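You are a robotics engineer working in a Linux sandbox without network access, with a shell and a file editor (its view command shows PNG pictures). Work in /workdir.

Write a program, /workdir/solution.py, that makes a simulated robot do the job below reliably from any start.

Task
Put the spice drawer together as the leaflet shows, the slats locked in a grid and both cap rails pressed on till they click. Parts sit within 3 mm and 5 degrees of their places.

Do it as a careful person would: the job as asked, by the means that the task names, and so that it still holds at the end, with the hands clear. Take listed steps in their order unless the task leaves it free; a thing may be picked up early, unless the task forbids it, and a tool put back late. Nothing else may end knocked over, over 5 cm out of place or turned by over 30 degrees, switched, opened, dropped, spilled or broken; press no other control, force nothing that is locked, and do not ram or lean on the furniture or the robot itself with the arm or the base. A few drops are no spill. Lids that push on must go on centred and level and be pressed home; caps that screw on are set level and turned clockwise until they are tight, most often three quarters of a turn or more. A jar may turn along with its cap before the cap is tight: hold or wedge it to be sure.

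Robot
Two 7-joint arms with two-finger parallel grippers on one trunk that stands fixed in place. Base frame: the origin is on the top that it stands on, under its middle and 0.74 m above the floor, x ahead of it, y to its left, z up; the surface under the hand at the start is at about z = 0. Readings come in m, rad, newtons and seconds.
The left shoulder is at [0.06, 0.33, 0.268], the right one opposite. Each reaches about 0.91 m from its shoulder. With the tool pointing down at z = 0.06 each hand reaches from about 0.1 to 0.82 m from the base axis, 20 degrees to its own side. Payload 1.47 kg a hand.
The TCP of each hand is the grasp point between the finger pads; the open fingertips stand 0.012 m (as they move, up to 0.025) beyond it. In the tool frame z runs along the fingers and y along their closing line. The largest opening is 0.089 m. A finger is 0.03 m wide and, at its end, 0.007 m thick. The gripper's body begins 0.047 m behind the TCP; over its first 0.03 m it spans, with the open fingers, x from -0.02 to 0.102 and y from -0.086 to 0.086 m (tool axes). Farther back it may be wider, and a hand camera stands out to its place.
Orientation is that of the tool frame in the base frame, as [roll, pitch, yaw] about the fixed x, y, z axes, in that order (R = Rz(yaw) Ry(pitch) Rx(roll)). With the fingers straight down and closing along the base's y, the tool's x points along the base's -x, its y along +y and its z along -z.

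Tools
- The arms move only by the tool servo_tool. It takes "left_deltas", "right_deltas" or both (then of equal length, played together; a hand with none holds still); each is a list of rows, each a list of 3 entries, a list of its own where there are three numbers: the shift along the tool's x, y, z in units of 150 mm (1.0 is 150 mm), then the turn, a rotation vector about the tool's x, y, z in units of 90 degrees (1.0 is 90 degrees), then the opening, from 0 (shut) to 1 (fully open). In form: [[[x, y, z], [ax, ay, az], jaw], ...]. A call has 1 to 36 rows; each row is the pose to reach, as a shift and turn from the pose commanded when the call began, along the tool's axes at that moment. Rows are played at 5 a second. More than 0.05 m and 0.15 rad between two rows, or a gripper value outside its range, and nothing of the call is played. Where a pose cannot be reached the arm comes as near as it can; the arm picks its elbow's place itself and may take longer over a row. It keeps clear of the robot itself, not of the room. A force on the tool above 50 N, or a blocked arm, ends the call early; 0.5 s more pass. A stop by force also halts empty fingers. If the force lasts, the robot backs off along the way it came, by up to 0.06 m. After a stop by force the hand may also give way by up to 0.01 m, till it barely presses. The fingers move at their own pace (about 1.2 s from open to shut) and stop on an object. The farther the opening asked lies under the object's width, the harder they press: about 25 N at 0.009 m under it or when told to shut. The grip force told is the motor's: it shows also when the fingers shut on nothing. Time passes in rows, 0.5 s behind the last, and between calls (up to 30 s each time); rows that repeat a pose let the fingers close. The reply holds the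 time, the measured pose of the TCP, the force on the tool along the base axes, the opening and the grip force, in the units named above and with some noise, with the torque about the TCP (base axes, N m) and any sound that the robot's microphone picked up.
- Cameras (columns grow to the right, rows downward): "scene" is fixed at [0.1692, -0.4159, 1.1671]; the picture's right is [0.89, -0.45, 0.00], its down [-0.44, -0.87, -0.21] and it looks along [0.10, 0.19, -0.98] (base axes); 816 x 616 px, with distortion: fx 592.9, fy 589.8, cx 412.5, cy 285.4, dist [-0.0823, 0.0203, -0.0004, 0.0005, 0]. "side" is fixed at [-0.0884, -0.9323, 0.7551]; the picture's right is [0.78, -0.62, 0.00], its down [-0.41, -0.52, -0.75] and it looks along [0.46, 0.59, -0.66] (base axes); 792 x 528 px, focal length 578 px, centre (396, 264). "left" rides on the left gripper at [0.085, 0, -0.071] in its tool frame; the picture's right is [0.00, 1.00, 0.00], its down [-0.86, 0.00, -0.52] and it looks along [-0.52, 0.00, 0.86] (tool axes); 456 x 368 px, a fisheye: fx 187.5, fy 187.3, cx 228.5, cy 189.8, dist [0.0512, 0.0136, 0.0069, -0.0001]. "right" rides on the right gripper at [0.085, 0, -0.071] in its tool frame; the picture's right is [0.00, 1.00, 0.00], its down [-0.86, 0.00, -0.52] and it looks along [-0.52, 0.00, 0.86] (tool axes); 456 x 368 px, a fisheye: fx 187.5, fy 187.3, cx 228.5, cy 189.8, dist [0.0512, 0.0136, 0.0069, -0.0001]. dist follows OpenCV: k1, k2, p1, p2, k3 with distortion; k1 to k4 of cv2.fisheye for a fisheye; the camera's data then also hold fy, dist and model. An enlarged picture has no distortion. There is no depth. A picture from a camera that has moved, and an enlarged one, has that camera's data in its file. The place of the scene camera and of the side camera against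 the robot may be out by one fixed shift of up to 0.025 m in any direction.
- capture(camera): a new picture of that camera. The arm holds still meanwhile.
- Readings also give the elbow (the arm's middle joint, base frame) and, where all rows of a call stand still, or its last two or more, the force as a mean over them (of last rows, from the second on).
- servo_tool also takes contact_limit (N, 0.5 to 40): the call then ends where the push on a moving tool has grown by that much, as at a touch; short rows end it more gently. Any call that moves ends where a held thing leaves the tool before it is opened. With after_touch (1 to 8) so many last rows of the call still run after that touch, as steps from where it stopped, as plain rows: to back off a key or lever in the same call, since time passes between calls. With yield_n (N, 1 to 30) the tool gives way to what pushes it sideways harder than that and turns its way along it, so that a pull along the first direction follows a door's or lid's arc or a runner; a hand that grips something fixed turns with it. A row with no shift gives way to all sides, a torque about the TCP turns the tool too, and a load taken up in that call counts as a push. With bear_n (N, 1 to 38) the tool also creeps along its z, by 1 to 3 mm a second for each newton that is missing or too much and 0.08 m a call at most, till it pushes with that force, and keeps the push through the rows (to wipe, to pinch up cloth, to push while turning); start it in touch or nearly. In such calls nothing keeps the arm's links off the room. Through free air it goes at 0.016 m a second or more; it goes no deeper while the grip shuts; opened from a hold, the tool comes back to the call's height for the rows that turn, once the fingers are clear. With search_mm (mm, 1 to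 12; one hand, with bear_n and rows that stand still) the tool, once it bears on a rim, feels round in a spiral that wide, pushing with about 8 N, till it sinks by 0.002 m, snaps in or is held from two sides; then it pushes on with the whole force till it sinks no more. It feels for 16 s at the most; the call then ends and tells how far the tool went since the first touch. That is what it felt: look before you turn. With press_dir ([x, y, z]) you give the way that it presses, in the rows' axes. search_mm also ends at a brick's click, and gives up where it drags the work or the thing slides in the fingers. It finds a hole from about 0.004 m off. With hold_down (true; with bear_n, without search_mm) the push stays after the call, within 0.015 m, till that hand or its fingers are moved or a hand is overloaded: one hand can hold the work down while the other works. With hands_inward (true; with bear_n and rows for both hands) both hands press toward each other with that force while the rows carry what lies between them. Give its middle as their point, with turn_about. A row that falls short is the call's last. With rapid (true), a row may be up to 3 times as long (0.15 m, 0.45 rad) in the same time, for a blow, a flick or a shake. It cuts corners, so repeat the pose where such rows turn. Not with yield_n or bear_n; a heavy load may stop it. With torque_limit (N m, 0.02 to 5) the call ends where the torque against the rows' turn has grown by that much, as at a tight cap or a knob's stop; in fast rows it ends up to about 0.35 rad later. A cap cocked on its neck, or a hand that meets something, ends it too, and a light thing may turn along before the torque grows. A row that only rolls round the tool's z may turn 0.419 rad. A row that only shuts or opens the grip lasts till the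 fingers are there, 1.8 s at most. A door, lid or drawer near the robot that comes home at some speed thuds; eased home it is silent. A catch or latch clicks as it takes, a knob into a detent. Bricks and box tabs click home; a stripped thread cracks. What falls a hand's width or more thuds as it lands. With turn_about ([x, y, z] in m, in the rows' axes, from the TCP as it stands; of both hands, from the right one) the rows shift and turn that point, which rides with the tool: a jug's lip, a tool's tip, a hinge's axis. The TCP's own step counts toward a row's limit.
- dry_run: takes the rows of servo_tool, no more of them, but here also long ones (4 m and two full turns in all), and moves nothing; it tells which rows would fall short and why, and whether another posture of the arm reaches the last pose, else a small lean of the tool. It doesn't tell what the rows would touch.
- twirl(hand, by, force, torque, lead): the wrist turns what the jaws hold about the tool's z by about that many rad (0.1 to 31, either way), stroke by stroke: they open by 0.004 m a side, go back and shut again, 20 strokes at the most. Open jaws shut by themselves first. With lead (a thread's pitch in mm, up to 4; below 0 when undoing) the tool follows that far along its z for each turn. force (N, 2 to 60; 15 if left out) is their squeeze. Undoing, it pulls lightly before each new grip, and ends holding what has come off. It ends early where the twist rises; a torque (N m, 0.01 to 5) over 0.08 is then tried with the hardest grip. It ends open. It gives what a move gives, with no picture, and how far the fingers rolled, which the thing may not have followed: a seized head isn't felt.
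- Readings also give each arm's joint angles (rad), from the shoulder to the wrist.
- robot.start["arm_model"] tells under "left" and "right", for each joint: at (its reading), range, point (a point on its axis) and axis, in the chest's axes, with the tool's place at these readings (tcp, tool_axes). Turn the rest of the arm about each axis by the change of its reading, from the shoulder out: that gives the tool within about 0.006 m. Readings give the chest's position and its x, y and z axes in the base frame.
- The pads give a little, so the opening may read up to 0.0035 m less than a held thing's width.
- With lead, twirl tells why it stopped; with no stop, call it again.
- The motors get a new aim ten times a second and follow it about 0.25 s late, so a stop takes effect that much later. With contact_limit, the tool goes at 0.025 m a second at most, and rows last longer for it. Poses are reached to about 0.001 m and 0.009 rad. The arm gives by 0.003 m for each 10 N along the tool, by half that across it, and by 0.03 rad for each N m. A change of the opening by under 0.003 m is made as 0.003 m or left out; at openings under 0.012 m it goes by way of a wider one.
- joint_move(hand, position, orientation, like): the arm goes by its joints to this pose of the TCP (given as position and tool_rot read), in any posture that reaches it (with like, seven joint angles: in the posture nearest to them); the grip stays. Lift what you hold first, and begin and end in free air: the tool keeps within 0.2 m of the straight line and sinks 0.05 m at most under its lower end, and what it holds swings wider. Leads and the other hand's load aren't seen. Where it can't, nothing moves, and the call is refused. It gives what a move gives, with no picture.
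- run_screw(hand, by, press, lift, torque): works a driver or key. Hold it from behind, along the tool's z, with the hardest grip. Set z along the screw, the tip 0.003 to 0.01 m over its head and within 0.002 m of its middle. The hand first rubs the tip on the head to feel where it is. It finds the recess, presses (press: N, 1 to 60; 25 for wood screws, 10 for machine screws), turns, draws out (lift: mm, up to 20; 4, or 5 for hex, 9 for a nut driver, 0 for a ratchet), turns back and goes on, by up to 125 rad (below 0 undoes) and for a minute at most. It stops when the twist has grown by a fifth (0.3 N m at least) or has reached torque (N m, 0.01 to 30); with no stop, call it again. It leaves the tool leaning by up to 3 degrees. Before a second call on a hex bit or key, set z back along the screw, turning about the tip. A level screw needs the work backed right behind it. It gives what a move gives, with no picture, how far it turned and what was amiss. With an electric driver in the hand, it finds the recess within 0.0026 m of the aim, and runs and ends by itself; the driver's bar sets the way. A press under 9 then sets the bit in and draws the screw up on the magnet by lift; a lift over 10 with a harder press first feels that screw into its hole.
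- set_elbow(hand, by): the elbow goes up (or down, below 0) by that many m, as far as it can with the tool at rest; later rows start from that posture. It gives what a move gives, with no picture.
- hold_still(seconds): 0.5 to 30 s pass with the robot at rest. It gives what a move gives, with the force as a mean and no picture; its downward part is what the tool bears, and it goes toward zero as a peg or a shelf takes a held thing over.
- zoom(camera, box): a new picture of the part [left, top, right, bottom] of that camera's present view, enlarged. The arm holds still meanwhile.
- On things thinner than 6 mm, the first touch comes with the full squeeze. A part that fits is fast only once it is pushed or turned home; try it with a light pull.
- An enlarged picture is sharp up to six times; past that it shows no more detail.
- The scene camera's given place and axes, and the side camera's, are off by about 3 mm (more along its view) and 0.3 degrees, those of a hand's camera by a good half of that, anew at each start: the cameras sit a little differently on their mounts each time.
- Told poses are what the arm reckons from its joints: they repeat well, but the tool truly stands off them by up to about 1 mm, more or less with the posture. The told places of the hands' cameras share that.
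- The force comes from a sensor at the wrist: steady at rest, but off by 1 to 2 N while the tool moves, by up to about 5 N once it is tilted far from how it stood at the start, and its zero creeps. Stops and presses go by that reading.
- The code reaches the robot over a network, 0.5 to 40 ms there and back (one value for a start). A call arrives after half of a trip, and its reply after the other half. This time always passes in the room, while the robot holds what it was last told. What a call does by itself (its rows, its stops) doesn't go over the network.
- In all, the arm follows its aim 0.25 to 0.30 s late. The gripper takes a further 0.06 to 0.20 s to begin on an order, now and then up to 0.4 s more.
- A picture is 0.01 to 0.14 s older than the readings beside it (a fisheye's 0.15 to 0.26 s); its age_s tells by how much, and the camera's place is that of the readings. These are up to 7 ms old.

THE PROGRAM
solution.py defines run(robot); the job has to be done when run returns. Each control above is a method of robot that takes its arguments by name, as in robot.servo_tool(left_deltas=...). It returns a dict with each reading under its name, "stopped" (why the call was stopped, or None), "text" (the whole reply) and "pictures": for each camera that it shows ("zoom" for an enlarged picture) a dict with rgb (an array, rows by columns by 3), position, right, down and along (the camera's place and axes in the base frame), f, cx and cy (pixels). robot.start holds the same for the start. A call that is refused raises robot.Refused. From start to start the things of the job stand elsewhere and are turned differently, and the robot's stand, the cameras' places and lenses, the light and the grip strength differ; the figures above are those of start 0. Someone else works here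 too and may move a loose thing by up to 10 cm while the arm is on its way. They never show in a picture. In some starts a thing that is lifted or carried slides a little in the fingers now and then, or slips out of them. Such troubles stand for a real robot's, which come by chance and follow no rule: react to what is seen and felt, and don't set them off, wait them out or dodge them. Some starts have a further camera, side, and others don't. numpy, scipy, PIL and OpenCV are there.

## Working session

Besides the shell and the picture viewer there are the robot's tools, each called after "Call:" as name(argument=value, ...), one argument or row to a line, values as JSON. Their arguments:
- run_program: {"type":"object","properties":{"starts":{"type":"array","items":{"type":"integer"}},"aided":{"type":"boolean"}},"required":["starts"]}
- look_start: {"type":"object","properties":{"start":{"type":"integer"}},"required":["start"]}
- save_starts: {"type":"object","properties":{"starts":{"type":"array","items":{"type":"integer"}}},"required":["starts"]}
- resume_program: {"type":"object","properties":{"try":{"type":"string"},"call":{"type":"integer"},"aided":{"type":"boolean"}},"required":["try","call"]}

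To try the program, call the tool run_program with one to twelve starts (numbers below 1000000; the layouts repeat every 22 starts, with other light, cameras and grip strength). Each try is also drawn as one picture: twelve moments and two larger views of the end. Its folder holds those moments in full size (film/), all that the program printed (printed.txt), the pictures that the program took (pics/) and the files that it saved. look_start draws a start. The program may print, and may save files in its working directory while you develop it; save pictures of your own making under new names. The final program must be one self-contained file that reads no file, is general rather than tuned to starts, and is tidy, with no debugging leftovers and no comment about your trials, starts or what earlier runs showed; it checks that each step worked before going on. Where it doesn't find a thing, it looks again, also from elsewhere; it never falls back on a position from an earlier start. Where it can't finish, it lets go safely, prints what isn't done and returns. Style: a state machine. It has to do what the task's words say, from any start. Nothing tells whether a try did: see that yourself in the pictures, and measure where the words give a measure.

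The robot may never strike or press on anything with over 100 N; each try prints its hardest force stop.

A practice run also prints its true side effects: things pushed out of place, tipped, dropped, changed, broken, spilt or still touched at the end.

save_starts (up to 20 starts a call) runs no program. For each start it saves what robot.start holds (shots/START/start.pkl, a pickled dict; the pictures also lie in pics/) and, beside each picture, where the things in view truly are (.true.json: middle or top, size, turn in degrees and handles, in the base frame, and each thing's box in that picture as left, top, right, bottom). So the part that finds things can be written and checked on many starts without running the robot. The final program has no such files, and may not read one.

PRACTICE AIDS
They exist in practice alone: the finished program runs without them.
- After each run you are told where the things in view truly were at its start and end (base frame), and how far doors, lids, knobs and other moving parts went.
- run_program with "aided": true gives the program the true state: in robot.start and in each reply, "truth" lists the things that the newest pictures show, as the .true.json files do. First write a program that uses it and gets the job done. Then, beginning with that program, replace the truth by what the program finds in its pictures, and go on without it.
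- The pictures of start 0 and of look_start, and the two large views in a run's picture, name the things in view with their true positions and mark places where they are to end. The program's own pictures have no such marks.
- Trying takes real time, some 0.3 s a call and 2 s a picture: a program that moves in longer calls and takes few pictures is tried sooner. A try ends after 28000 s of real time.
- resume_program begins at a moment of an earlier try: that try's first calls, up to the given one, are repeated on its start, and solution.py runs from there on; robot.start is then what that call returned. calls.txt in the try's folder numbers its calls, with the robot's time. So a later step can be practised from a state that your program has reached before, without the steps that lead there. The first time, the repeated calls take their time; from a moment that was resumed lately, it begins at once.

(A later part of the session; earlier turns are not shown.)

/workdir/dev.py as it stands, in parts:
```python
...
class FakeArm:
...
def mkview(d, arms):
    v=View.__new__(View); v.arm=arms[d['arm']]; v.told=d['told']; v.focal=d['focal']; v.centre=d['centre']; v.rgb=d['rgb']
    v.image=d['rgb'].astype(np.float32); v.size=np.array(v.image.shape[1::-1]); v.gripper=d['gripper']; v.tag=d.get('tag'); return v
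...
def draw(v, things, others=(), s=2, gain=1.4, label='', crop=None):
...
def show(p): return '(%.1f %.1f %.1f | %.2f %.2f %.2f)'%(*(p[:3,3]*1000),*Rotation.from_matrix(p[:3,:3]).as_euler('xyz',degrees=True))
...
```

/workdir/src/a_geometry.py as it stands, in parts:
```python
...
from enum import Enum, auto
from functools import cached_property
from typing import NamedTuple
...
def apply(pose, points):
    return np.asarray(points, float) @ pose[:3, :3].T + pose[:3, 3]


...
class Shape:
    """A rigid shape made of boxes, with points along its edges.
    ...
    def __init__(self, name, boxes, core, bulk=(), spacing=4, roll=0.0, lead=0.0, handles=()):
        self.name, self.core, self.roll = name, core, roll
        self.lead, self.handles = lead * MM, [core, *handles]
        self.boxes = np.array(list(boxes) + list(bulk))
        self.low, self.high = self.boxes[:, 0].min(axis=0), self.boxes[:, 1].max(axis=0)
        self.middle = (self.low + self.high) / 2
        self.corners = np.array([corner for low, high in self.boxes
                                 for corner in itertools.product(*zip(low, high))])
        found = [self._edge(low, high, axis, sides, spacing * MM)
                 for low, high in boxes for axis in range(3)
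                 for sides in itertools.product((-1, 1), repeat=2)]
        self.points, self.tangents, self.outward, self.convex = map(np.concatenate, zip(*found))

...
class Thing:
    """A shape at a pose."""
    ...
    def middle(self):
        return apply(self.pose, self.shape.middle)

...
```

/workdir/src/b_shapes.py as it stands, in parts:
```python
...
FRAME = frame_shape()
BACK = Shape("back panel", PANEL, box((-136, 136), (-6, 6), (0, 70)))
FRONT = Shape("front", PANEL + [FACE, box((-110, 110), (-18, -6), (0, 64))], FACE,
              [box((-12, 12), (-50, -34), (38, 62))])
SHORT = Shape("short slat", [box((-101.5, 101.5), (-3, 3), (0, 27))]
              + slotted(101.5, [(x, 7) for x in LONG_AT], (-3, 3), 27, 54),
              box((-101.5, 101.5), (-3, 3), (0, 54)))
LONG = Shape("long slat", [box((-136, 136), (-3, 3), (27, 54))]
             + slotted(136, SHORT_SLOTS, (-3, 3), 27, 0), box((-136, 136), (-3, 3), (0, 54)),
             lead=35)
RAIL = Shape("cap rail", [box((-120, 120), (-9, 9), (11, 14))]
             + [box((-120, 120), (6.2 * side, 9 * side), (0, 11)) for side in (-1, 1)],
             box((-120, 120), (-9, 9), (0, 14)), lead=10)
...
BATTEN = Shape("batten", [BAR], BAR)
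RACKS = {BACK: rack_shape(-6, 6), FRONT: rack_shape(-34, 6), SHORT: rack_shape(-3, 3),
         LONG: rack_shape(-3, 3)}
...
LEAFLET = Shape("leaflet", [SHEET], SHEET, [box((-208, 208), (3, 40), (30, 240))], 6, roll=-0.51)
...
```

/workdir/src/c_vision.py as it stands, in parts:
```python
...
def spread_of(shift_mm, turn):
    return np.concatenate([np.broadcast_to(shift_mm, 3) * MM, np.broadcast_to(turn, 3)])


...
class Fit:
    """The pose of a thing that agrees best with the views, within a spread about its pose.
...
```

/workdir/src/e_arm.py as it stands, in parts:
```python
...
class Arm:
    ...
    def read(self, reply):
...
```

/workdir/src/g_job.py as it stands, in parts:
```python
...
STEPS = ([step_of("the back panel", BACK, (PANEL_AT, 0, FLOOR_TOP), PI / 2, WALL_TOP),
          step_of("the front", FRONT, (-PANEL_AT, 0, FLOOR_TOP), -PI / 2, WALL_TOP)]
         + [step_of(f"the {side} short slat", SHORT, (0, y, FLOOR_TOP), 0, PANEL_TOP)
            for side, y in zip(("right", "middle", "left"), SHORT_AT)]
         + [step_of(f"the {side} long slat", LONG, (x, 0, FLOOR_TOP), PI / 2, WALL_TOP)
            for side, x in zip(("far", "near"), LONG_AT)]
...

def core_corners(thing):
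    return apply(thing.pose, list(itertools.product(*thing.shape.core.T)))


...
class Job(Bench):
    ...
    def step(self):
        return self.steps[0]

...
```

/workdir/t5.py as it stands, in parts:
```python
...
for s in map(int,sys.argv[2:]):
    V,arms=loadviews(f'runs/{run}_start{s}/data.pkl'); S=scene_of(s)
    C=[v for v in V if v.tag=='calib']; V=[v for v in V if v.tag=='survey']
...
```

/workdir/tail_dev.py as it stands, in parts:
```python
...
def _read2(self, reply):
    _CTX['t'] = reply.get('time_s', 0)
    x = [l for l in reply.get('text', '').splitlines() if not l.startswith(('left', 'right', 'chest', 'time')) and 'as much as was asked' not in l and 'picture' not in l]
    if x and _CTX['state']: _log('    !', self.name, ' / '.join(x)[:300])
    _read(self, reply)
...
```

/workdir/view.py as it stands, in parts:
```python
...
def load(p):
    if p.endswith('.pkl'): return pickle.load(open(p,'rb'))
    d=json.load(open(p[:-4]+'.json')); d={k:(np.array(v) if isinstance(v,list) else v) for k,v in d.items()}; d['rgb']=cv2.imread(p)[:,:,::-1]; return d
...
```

View /workdir/runs/014_start8/film.png

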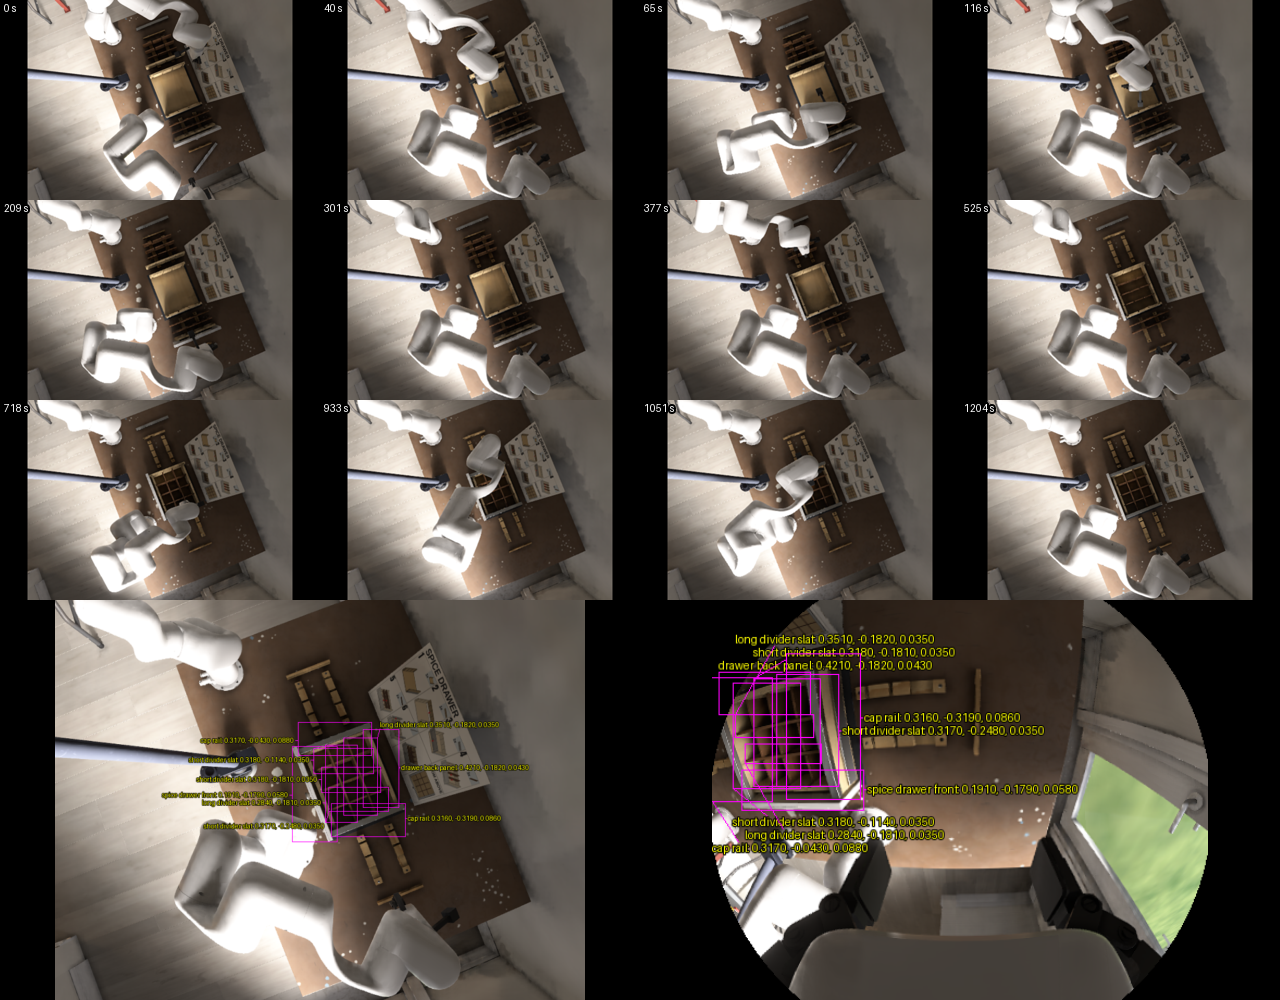

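```bash
cd /workdir; sed -i "s/not l.startswith(('left', 'right', 'chest', 'time'))/not l.startswith(('left', 'right', 'chest', 'time', 'stops so far'))/" tail_dev.py; sed -n '222,356p' runs/014_start8/log.txt | grep -v 'hardest at 53 N$' | cut -c1-190
```

```text
ALIGN [the right cap rail] call 343 t=651 cpu=55
    truth cap rail [0.315, -0.318, 0.124] -90.0 2 [0.116, 0.131] believed [ 0.3144 -0.3178  0.1218]
    truth cap rail [0.315, -0.318, 0.124] -90.0 2 [0.116, 0.131] believed [ 0.3144 -0.3178  0.1218]
    fit frame v72-73 (313.1 -178.3 -1.3 | -0.01 0.00 -0.26) step [-1.9  1.8 -0.7 -0.1  0.  -3. ] sup 0.67 end 0.63 n 188
    fit cap rail v72-72 (314.2 -317.9 116.0 | 0.09 0.33 -0.12) step [-0.  -0.   1.2 -0.   3.7  1.9] sup 0.90 end 0.97 n 72
INSERT [the right cap rail] call 346 t=656 cpu=56
    settle [ 0.1 -0.5  0.2  0.1  0.   0.7] -> [-0.1  0.6 -0.7 -0.2 -0.5 -0.4] in 6
      12.0 [-0.4   0.5   1.1  -0.04  0.   -0.01] True
ALIGN [the right cap rail] call 354 t=666 cpu=56
    truth cap rail [0.313, -0.316, 0.121] -91.0 1 [0.114, 0.128] believed [ 0.3128 -0.3158  0.1205]
    truth cap rail [0.313, -0.316, 0.121] -91.0 1 [0.114, 0.128] believed [ 0.3128 -0.3158  0.1205]
    fit frame v74-75 (314.1 -178.5 -1.3 | -0.00 -0.01 -0.11) step [ 1.  -0.2  0.  -0.  -0.2  2.6] sup 0.69 end 0.64 n 195
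    fit cap rail v74-74 (312.7 -316.1 113.7 | -0.10 0.08 -0.57) step [-0.  -0.3  0.2 -0.1  2.7  0.2] sup 0.86 end 0.97 n 79
INSERT [the right cap rail] call 357 t=668 cpu=56
    settle [ 0.6  0.7  0.3  0.6 -1.  -0.1] -> [-0.1  0.3 -0.3 -0.1  0.8 -0.7] in 6
      12.0 [-0.1  -0.1   1.1   0.01 -0.05  0.  ] True
ALIGN [the right cap rail] call 365 t=678 cpu=56
    truth cap rail [0.314, -0.315, 0.121] -90.0 1 [0.114, 0.128] believed [ 0.3139 -0.3156  0.1206]
    truth cap rail [0.314, -0.315, 0.121] -90.0 1 [0.114, 0.128] believed [ 0.3139 -0.3156  0.1206]
    fit frame v76-77 (313.6 -177.8 -1.4 | -0.00 -0.01 -0.13) step [-0.6  0.7 -0.1 -0.  -0.2 -0.5] sup 0.64 end 0.57 n 201
    fit cap rail v76-76 (313.7 -315.6 113.7 | -0.10 0.26 -0.05) step [-0.1  0.   0.   0.   3.1  0. ] sup 0.86 end 0.98 n 79
INSERT [the right cap rail] call 368 t=681 cpu=56
    settle [ 0.3  0.2  0.1  0.3  0.8 -1. ] -> [ 0.  -0.6  0.7  0.  -0.2 -0.4] in 6
      11.9 [-0.3  -0.3   1.5   0.03  0.12  0.01] True
ALIGN [the right cap rail] call 376 t=690 cpu=56
    truth cap rail [0.314, -0.315, 0.121] -90.0 0 [0.114, 0.128] believed [ 0.3132 -0.316   0.1206]
    truth cap rail [0.314, -0.315, 0.121] -90.0 0 [0.114, 0.128] believed [ 0.3132 -0.316   0.1206]
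    fit frame v78-79 (314.0 -177.8 -1.3 | 0.00 -0.01 -0.12) step [ 0.4  0.   0.2  0.  -0.2  0.3] sup 0.71 end 0.67 n 195
    fit cap rail v78-78 (313.1 -315.8 114.3 | -0.09 0.33 -0.08) step [ 0.   0.2  0.7  0.1  1.2 -0.4] sup 0.88 end 0.98 n 72
INSERT [the right cap rail] call 379 t=692 cpu=57
    settle [ 0.6  0.3  0.7  0.6  0.5 -0.2] -> [ 0.1 -0.7  1.   0.1 -0.5 -0.3] in 6
      8.9 [ 0.2  -5.    2.4  -0.08  0.01  0.07] False
      3.2 [-0.4  -0.2   4.1   0.04  0.01  0.03] False
PRESS [the right cap rail] call 392 t=709 cpu=57
      1.7 [-1.7  -0.3   4.3   0.    0.01 -0.03] 0
      1.5 [-3.3   0.9  10.6   0.01  0.04 -0.02] 0
    ! right heard: snap
      0.6 [-7.1  -2.2  15.3  -0.04  0.12 -0.01] 1
VERIFY [the right cap rail] call 401 t=721 cpu=57
    truth cap rail [0.315, -0.318, 0.086] -90.0 0 [0.08, 0.093] believed [ 0.3137 -0.3158  0.0847]
    truth cap rail [0.315, -0.318, 0.086] -90.0 0 [0.08, 0.093] believed [ 0.3137 -0.3158  0.0847]
    fit frame v80-81 (314.0 -181.0 -1.6 | 0.00 0.00 0.00) step [ 0.  -3.2 -0.3  0.1  0.1  2.1] sup 0.70 end 0.65 n 127
    fit cap rail v80-81 (314.6 -318.4 78.1 | 0.54 -0.16 0.00) step [ 0.9 -2.7  0.3  9.4 -2.8  2.1] sup 0.80 end 0.83 n 386
CHOOSE [the left cap rail] call 406 t=728 cpu=57
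LOCATE [the left cap rail] call 406 t=728 cpu=57
    truth cap rail [0.35, 0.315, 0.007] 91.0 0 [0.0, 0.014] believed [0.3498 0.315  0.0061]
    fit cap rail v82-82 (350.3 315.1 -0.6 | -1.31 0.05 -178.54) step [-0.5  0.   0.3  0.   0.6 -1. ] sup 0.89 end 0.73 n 128
PICK [the left cap rail] call 411 t=740 cpu=57
    grasp left q 0 along -10 open 42 w 18.0 (-10.0 0.0 26.8 | 180.00 0.00 180.00)
ALIGN [the left cap rail] call 417 t=749 cpu=58
    truth cap rail [0.313, -0.042, 0.118] 90.0 1 [0.111, 0.125] believed [ 0.3138 -0.0418  0.118 ]
    truth cap rail [0.313, -0.042, 0.118] 90.0 1 [0.111, 0.125] believed [ 0.3138 -0.0418  0.118 ]
    fit frame v83-84 (314.7 -181.0 -1.5 | -0.00 -0.00 -0.10) step [ 0.7 -0.   0.1 -0.  -0.1 -1.8] sup 0.77 end 0.77 n 96
    fit cap rail v83-83 (312.8 -41.7 112.3 | -0.09 -0.98 179.92) step [  0.5  -0.1   1.1  -0.  -21.1   0.5] sup 0.88 end 0.82 n 69
INSERT [the left cap rail] call 420 t=755 cpu=58
    settle [-0.3  0.7 -3.1 -0.3  0.9 -2.1] -> [ 0.2  0.8 -2.1  0.2  0.7 -2.1] in 6
      4.9 [-1.7   4.2   0.9   0.11  0.1  -0.15] False
      4.3 [-1.1   1.3   1.4   0.03  0.04  0.  ] True
PRESS [the left cap rail] call 433 t=771 cpu=58
      2.0 [0.3  0.2  4.6  0.03 0.03 0.  ] 0
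      1.8 [-1.8   1.7  12.2   0.03  0.1   0.  ] 0
    ! left heard: snap
      0.6 [-4.3   5.3  16.9   0.14  0.02  0.  ] 1
VERIFY [the left cap rail] call 442 t=783 cpu=58
    truth cap rail [0.315, -0.042, 0.086] 90.0 0 [0.08, 0.093] believed [ 0.3149 -0.043   0.0845]
    truth cap rail [0.315, -0.042, 0.086] 90.0 0 [0.08, 0.093] believed [ 0.3149 -0.043   0.0845]
    fit frame v85-86 (314.3 -183.1 -1.5 | 0.00 -0.00 0.01) step [-0.4 -2.1  0.   0.  -0.   1.9] sup 0.60 end 0.60 n 94
    fit cap rail v85-86 (314.7 -42.1 78.7 | 0.04 -0.00 179.93) step [ 0.2 -1.   1.2  0.8 -0.   0.6] sup 0.70 end 0.66 n 388
PRESS [the left cap rail] call 446 t=789 cpu=58
      -0.4 [-1.8   2.4   5.8   0.02 -0.02  0.04] 1
      -0.5 [-5.    6.1  14.8   0.14  0.01  0.07] 1
      -0.6 [-5.1   7.1  19.3   0.15 -0.01  0.05] 1
      -0.7 [-8.1  10.6  27.8   0.24  0.02  0.06] 1
      -0.7 [-10.2   12.9   33.6    0.28   0.02   0.07] 1
      -0.7 [-12.2   15.1   39.2    0.35   0.04   0.07] 1
      -0.5 [-2.    3.5   7.1   0.12 -0.09  0.04] 1
      -0.4 [-6.6   7.8  18.5   0.22 -0.02  0.08] 1
      -0.5 [-9.   12.   26.8   0.29 -0.02  0.09] 1
      -0.8 [-10.1   14.7   33.5    0.39  -0.01   0.1 ] 1
    ! left stops so far: 1, the hardest at 53 N / stopped in row 4 (left hand): the force on the tool passed its limit at 53 N (the readings are from after the stop); the commanded pose is n
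      -0.2 [-1.    0.9   3.2   0.04 -0.06  0.01] 1
      -0.3 [-3.8   5.9  12.4   0.15 -0.06  0.07] 1
      -0.4 [-5.    7.6  18.5   0.2  -0.06  0.06] 1
      -0.5 [-9.1  12.9  29.8   0.34 -0.01  0.08] 1
      -0.3 [-1.7   1.6   4.9   0.05  0.04  0.  ] 1
      -0.4 [-4.6   4.1  12.    0.11  0.08 -0.01] 1
      -0.5 [-6.6   5.8  16.8   0.15  0.11 -0.01] 1
      -0.6 [-7.2   7.2  22.8   0.17  0.16 -0.04] 1
      -0.6 [-9.    8.6  27.6   0.21  0.21 -0.04] 1
      -0.7 [-12.    11.1   34.6    0.26   0.24  -0.06] 1
      -0.7 [-13.7   12.5   39.4    0.29   0.27  -0.05] 1
VERIFY [the left cap rail] call 481 t=840 cpu=59
    truth cap rail [0.316, -0.043, 0.086] 90.0 0 [0.08, 0.093] believed [ 0.3147 -0.0421  0.0857]
    truth cap rail [0.316, -0.043, 0.086] 90.0 0 [0.08, 0.093] believed [ 0.3147 -0.0421  0.0857]
    fit frame v87-88 (315.3 -183.4 -0.9 | -0.00 -0.00 0.05) step [ 1.  -0.3  0.6 -0.1 -0.1  0.6] sup 0.48 end 0.40 n 142
    fit cap rail v87-88 (315.4 -42.8 79.1 | 0.10 -0.14 179.76) step [-0.8  0.7  0.4  0.9 -2.3 -3.1] sup 0.70 end 0.58 n 388
LOCATE [the left cap rail] call 485 t=846 cpu=59
    truth cap rail [0.316, -0.043, 0.086] 90.0 0 [0.08, 0.093] believed [ 0.3155 -0.0427  0.0861]
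    fit cap rail v89-89 (316.7 -42.6 79.3 | 0.10 -0.22 -180.00) step [-1.3 -0.2  0.3  0.  -1.5  4.3] sup 0.74 end 0.59 n 144
PICK [the left cap rail] call 491 t=871 cpu=64
    grasp right q 0 along -100 open 42 w 18.0 (-100.0 0.0 26.8 | 180.00 0.00 180.00)
RESTAGE [the left cap rail] call 497 t=881 cpu=64
LOCATE [the left cap rail] call 501 t=890 cpu=67
SEARCH [the left cap rail] call 501 t=890 cpu=75
```

```bash
cd /workdir; cat >> dev.py <<'E'
SHAPES={s.name:s for s in (FRAME,BACK,FRONT,SHORT,LONG,RAIL,BATTEN,LEAFLET)}
class Run:
    """views of a run with the things and mounts as they were believed"""
    def __init__(s, path):
        s.d=pickle.load(open(path+'/data.pkl','rb')); s.arms={n:FakeArm(n) for n in ('left','right')}
        for d in s.d: s.arms[d['arm']].mount=d['mount']
    def view(s,k): v=mkview(s.d[k],s.arms); v.n=k; return v
    def things(s,k):
        out=[]
        for name,pose,boxes in s.d[k]['things']:
            sh=SHAPES.get(name) or next(r for r in RACKS.values() if np.allclose(r.boxes,boxes))
            out.append(Thing(sh,pose))
        return out
    def tags(s,tag): return [k for k,d in enumerate(s.d) if d['tag']==tag]
def put(ims, cols=2, path='v/a.png'):
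    h=max(i.shape[0] for i in ims); w=max(i.shape[1] for i in ims); rows=-(-len(ims)//cols)
    out=np.zeros((rows*h,cols*w,3),np.uint8)
    for k,i in enumerate(ims): out[k//cols*h:k//cols*h+i.shape[0],k%cols*w:k%cols*w+i.shape[1]]=i
    cv2.imwrite(path,out)
E
cat > t7.py <<'E'
from dev import *
r=Run('runs/'+sys.argv[1]); ims=[]
for k in map(int,sys.argv[2:]):
    T=r.things(k); ims.append(draw(r.view(k),[t for t in T if t.shape.name not in('rack','leaflet','batten')],T and [t for t in T if t.shape.name in('rack','leaflet','batten')],s=2,label=str(k)))
put(ims)
E
python t7.py 014_start1 75 76
```

```text
(no output)
```

View /workdir/v/a.png

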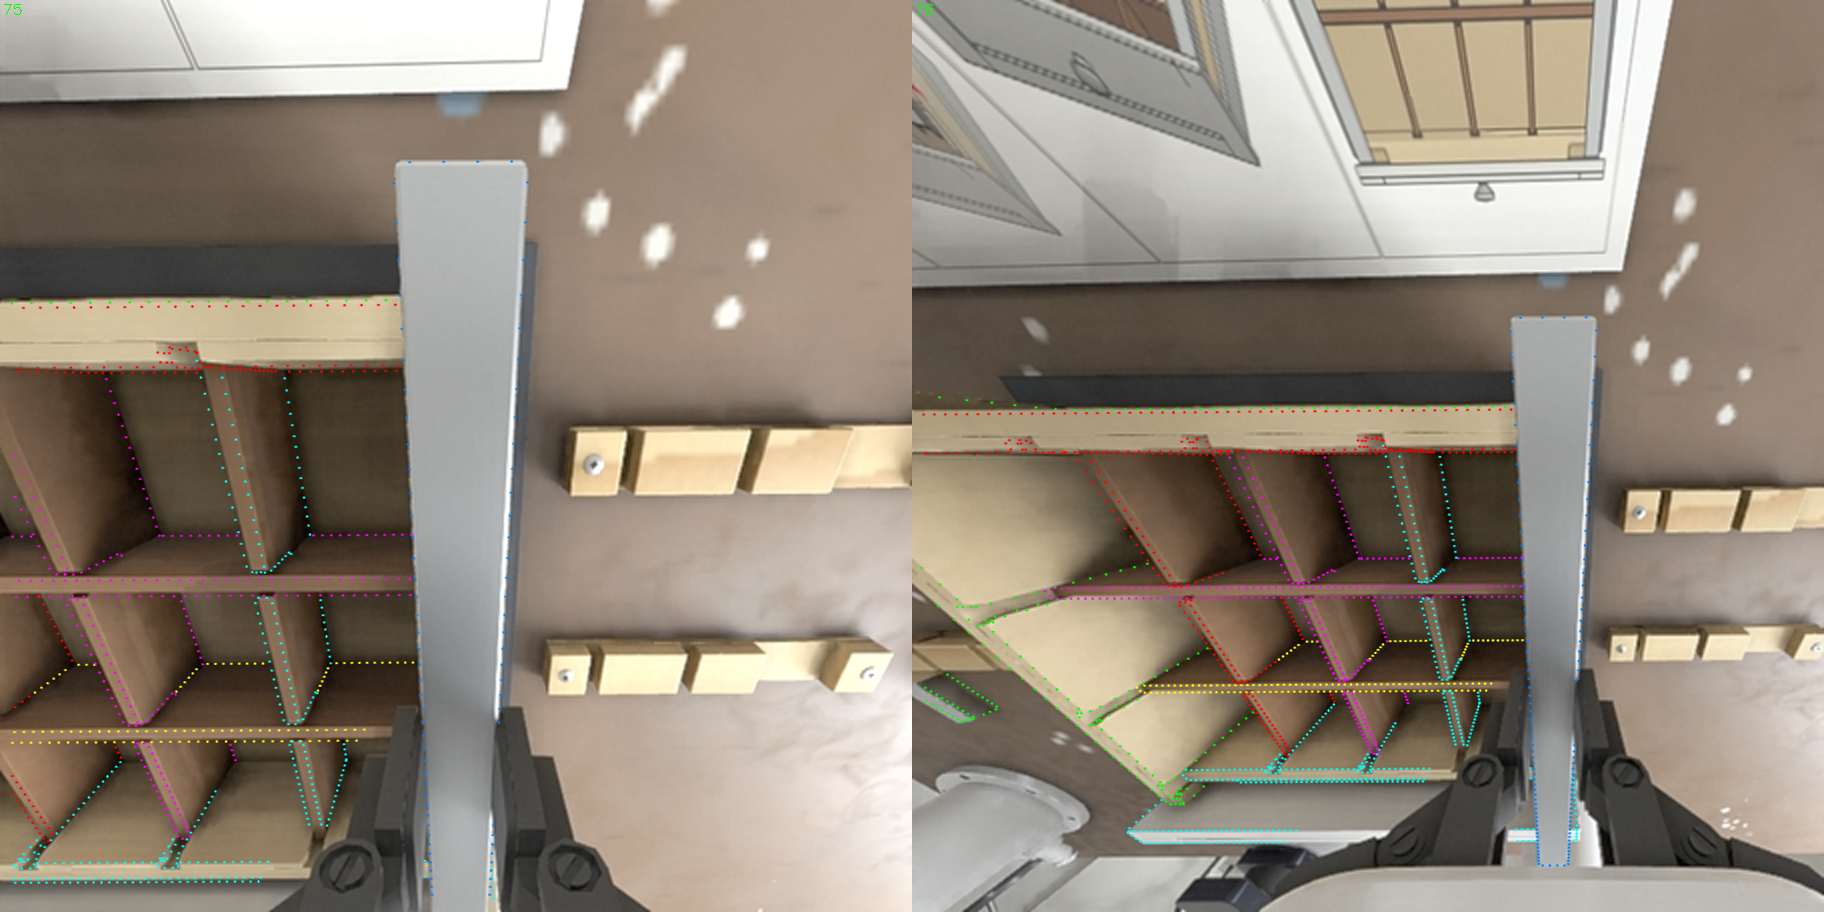

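```bash
cd /workdir; python - <<'E'
s=open('src/a_geometry.py').read()
s=s.replace("""        self.boxes = np.array(list(boxes) + list(bulk))
""","""        self.boxes, self.sharp = np.array([*boxes, *bulk]), len(boxes)
""")
open('src/a_geometry.py','w').write(s)
s=open('src/g_job.py').read()
s=s.replace('''def core_corners(thing):''','''@cache
def drawer_after(count):
    """The frame with the parts of the first so many steps in their seats, as one shape."""
    boxes, bulk = [], []
    for shape, seat in [(FRAME, np.eye(4))] + [(step.shape, step.seat) for step in STEPS[:count]]:
        placed = np.sort(apply(seat, shape.boxes), axis=1)
        boxes += list(placed[:shape.sharp])
        bulk += list(placed[shape.sharp:])
    return Shape("drawer", boxes, FRAME.core, bulk, 7)


def core_corners(thing):''')
open('src/g_job.py','w').write(s)
E
sed -i 's/from functools import cached_property/from functools import cache, cached_property/' src/a_geometry.py
cat > t8.py <<'E'
from dev import *
for name in sys.argv[1:]:
    r=Run('runs/'+name); F0=[t for t in r.things(r.tags('locate')[0]) if t.shape is FRAME][0].pose
    print(name, show(F0), [show(a.mount) for a in r.arms.values()])
    ks=[k for k,d in enumerate(r.d) if d['tag'] in('align','verify')]
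    for k in ks[::2]:
        T=r.things(k); held=r.d[k]['held']; tag=r.d[k]['tag']
        ins=[t for t in T if t.shape in (*RACKS,RAIL) and np.abs(t.middle[:2]-F0[:2,3]).max()<0.15 and t.middle[2]<0.095]
        n=len(ins)
        t0=time.time(); D=Thing(drawer_after(n),F0); t1=time.time()
        others=[t for t in T if t not in ins and t.shape is not FRAME]
        f=Fit(D,[r.view(k),r.view(k+1)],others,spread_of((1.5,1.5,0.8),(0.001,0.001,0.006)))
        print(k,tag,r.d[k]['arm'],n,show(f.pose),'sup %.2f n %d'%(f.support,f.seen),np.round(f.doubt*1000,2),'%.2f %.2f'%(t1-t0,time.time()-t1))
E
python t8.py 014_start1 014_start8
```

```text
014_start1 (315.1 -179.2 -0.0 | 0.00 0.00 -0.05) ['(1.0 0.5 -1.2 | -0.06 -0.11 -0.27)', '(-0.4 -0.2 -0.2 | 0.09 -0.11 0.12)']
37 align left 0 (316.4 -178.7 -0.1 | 0.02 -0.02 -0.04) sup 0.74 n 773 [0.14 0.08 0.19 0.86 0.89 0.78] 0.04 0.10
39 verify left 1 (316.0 -178.6 -0.2 | 0.03 -0.07 -0.16) sup 0.63 n 1148 [0.07 0.07 0.13 0.79 0.76 0.52] 0.06 0.13
42 align right 1 (314.1 -178.5 0.3 | 0.05 0.02 0.00) sup 0.59 n 1020 [0.16 0.09 0.19 0.88 0.93 0.98] 0.00 0.11
44 verify right 2 (314.8 -178.7 -0.2 | 0.04 -0.04 -0.07) sup 0.62 n 1280 [0.07 0.08 0.14 0.81 0.78 0.57] 0.09 0.15
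47 align left 2 (315.5 -178.7 -0.6 | 0.01 -0.07 -0.13) sup 0.54 n 1414 [0.06 0.09 0.12 0.81 0.79 0.5 ] 0.00 0.18
49 verify left 3 (316.1 -178.8 -0.9 | 0.01 -0.01 -0.33) sup 0.49 n 1101 [0.07 0.06 0.14 0.85 0.84 0.61] 0.10 0.13
52 align left 3 (315.1 -179.1 -0.4 | 0.04 -0.09 -0.19) sup 0.57 n 1721 [0.05 0.09 0.09 0.74 0.77 0.47] 0.00 0.16
54 verify left 4 (315.6 -179.6 -0.9 | 0.04 -0.02 -0.46) sup 0.51 n 1297 [0.06 0.05 0.11 0.77 0.79 0.52] 0.16 0.15
57 align left 4 (314.4 -179.2 -0.6 | 0.07 -0.16 -0.23) sup 0.60 n 1764 [0.06 0.07 0.1  0.76 0.75 0.48] 0.00 0.19
59 verify left 5 (315.4 -178.9 -0.7 | 0.04 -0.05 -0.13) sup 0.53 n 1309 [0.06 0.05 0.11 0.75 0.8  0.57] 0.17 0.15
62 align right 5 (314.4 -179.2 -1.6 | 0.07 -0.09 -0.09) sup 0.58 n 1871 [0.08 0.06 0.1  0.69 0.87 0.52] 0.00 0.20
64 verify right 6 (314.5 -178.7 -1.4 | 0.10 -0.08 -0.17) sup 0.58 n 1987 [0.05 0.05 0.09 0.71 0.75 0.43] 0.17 0.20
67 align right 6 (314.2 -179.5 -1.9 | 0.08 0.01 -0.21) sup 0.64 n 1902 [0.06 0.05 0.09 0.71 0.83 0.5 ] 0.00 0.20
69 verify right 7 (314.3 -179.1 -1.4 | 0.12 -0.01 -0.18) sup 0.55 n 2224 [0.04 0.05 0.09 0.71 0.76 0.41] 0.19 0.22
73 align right 7 (314.0 -179.1 -0.8 | 0.05 0.07 -0.26) sup 0.64 n 1485 [0.06 0.12 0.12 0.79 0.76 0.67] 0.00 0.19
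75 align right 7 (314.4 -179.3 -0.8 | 0.05 0.04 -0.26) sup 0.64 n 1515 [0.06 0.12 0.12 0.79 0.76 0.67] 0.00 0.20
77 align right 7 (314.0 -179.1 -0.8 | 0.05 0.06 -0.27) sup 0.64 n 1509 [0.07 0.12 0.12 0.79 0.77 0.67] 0.00 0.19
79 align right 7 (314.0 -179.1 -0.6 | 0.06 0.04 -0.23) sup 0.65 n 1517 [0.06 0.12 0.12 0.78 0.76 0.67] 0.00 0.19
81 verify right 8 (314.5 -178.8 -0.6 | 0.09 -0.02 -0.24) sup 0.61 n 1448 [0.07 0.06 0.1  0.74 0.78 0.63] 0.21 0.18
84 align left 8 (314.7 -179.4 -1.3 | 0.05 -0.12 -0.25) sup 0.65 n 1359 [0.09 0.14 0.14 0.78 0.79 0.83] 0.00 0.18
86 verify left 9 (315.5 -178.6 -1.5 | 0.05 -0.09 -0.17) sup 0.64 n 1393 [0.07 0.07 0.11 0.73 0.83 0.65] 0.24 0.24
014_start8 (314.9 -179.9 -0.0 | 0.00 0.00 -0.04) ['(0.3 0.8 1.1 | 0.24 -0.16 -0.06)', '(-0.2 0.4 -2.5 | 0.01 0.04 -0.01)']
37 align left 0 (314.6 -179.7 -0.2 | 0.02 -0.00 -0.06) sup 0.71 n 765 [0.14 0.09 0.19 0.88 0.89 0.84] 0.00 0.09
39 verify left 1 (314.5 -179.6 -0.1 | 0.03 -0.06 -0.15) sup 0.63 n 1153 [0.07 0.06 0.13 0.79 0.75 0.52] 0.00 0.12
42 align right 1 (314.7 -180.2 -0.3 | 0.03 0.03 -0.11) sup 0.61 n 1020 [0.17 0.08 0.19 0.86 0.92 0.98] 0.00 0.10
44 verify right 2 (315.8 -180.5 -0.3 | 0.01 -0.05 -0.07) sup 0.62 n 1287 [0.07 0.08 0.14 0.81 0.81 0.58] 0.00 0.12
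47 align left 2 (314.3 -179.8 -0.1 | 0.02 -0.03 -0.10) sup 0.56 n 1372 [0.06 0.09 0.11 0.81 0.79 0.52] 0.00 0.15
49 verify left 3 (314.5 -180.1 -1.0 | 0.02 -0.00 -0.27) sup 0.52 n 1081 [0.07 0.06 0.14 0.86 0.84 0.6 ] 0.00 0.12
52 align left 3 (314.3 -179.5 -1.1 | 0.09 -0.04 -0.14) sup 0.57 n 1710 [0.06 0.09 0.09 0.73 0.76 0.47] 0.00 0.17
54 verify left 4 (314.4 -179.6 -1.4 | 0.03 -0.03 -0.22) sup 0.55 n 1239 [0.05 0.05 0.13 0.81 0.83 0.5 ] 0.00 0.13
57 align left 4 (314.1 -179.3 -1.4 | 0.03 -0.08 -0.13) sup 0.61 n 1736 [0.06 0.07 0.1  0.76 0.75 0.5 ] 0.00 0.17
59 verify left 5 (314.4 -179.3 -1.0 | 0.08 -0.04 -0.21) sup 0.53 n 1273 [0.07 0.05 0.11 0.8  0.82 0.55] 0.00 0.14
62 align right 5 (315.0 -180.2 -1.7 | 0.04 -0.07 -0.06) sup 0.61 n 1862 [0.08 0.05 0.1  0.7  0.87 0.53] 0.00 0.19
64 verify right 6 (315.1 -180.0 -1.6 | 0.04 -0.07 -0.08) sup 0.57 n 2015 [0.05 0.05 0.09 0.75 0.76 0.43] 0.00 0.21
67 align right 6 (315.1 -180.4 -1.3 | 0.04 0.01 -0.13) sup 0.60 n 1893 [0.07 0.05 0.09 0.74 0.85 0.51] 0.00 0.21
69 verify right 7 (315.3 -180.1 -1.2 | 0.08 -0.03 -0.12) sup 0.59 n 2271 [0.04 0.05 0.08 0.74 0.75 0.4 ] 0.00 0.23
72 align right 7 (315.0 -179.2 -1.5 | 0.07 -0.01 -0.12) sup 0.58 n 1519 [0.08 0.13 0.13 0.78 0.79 0.73] 0.00 0.19
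74 align right 7 (314.6 -179.2 -1.6 | 0.07 0.05 -0.10) sup 0.61 n 1494 [0.07 0.13 0.12 0.78 0.78 0.72] 0.00 0.19
76 align right 7 (314.7 -179.2 -1.3 | 0.06 0.02 -0.09) sup 0.59 n 1506 [0.07 0.13 0.13 0.77 0.78 0.73] 0.00 0.20
78 align right 7 (314.6 -179.2 -1.3 | 0.07 0.04 -0.09) sup 0.59 n 1506 [0.07 0.12 0.13 0.78 0.78 0.71] 0.00 0.20
80 verify right 8 (315.5 -179.9 -0.8 | 0.05 -0.02 -0.17) sup 0.57 n 1483 [0.08 0.06 0.11 0.75 0.81 0.64] 0.00 0.19
83 align left 8 (314.0 -180.6 -1.6 | -0.00 0.01 -0.18) sup 0.61 n 1358 [0.07 0.13 0.13 0.79 0.8  0.8 ] 0.00 0.19
85 verify left 9 (314.4 -180.1 -1.4 | 0.05 -0.01 -0.21) sup 0.62 n 1416 [0.07 0.07 0.11 0.73 0.81 0.65] 0.00 0.18
87 verify left 9 (314.9 -180.8 -1.2 | 0.08 -0.02 -0.34) sup 0.60 n 1405 [0.08 0.07 0.11 0.73 0.83 0.65] 0.00 0.19
```

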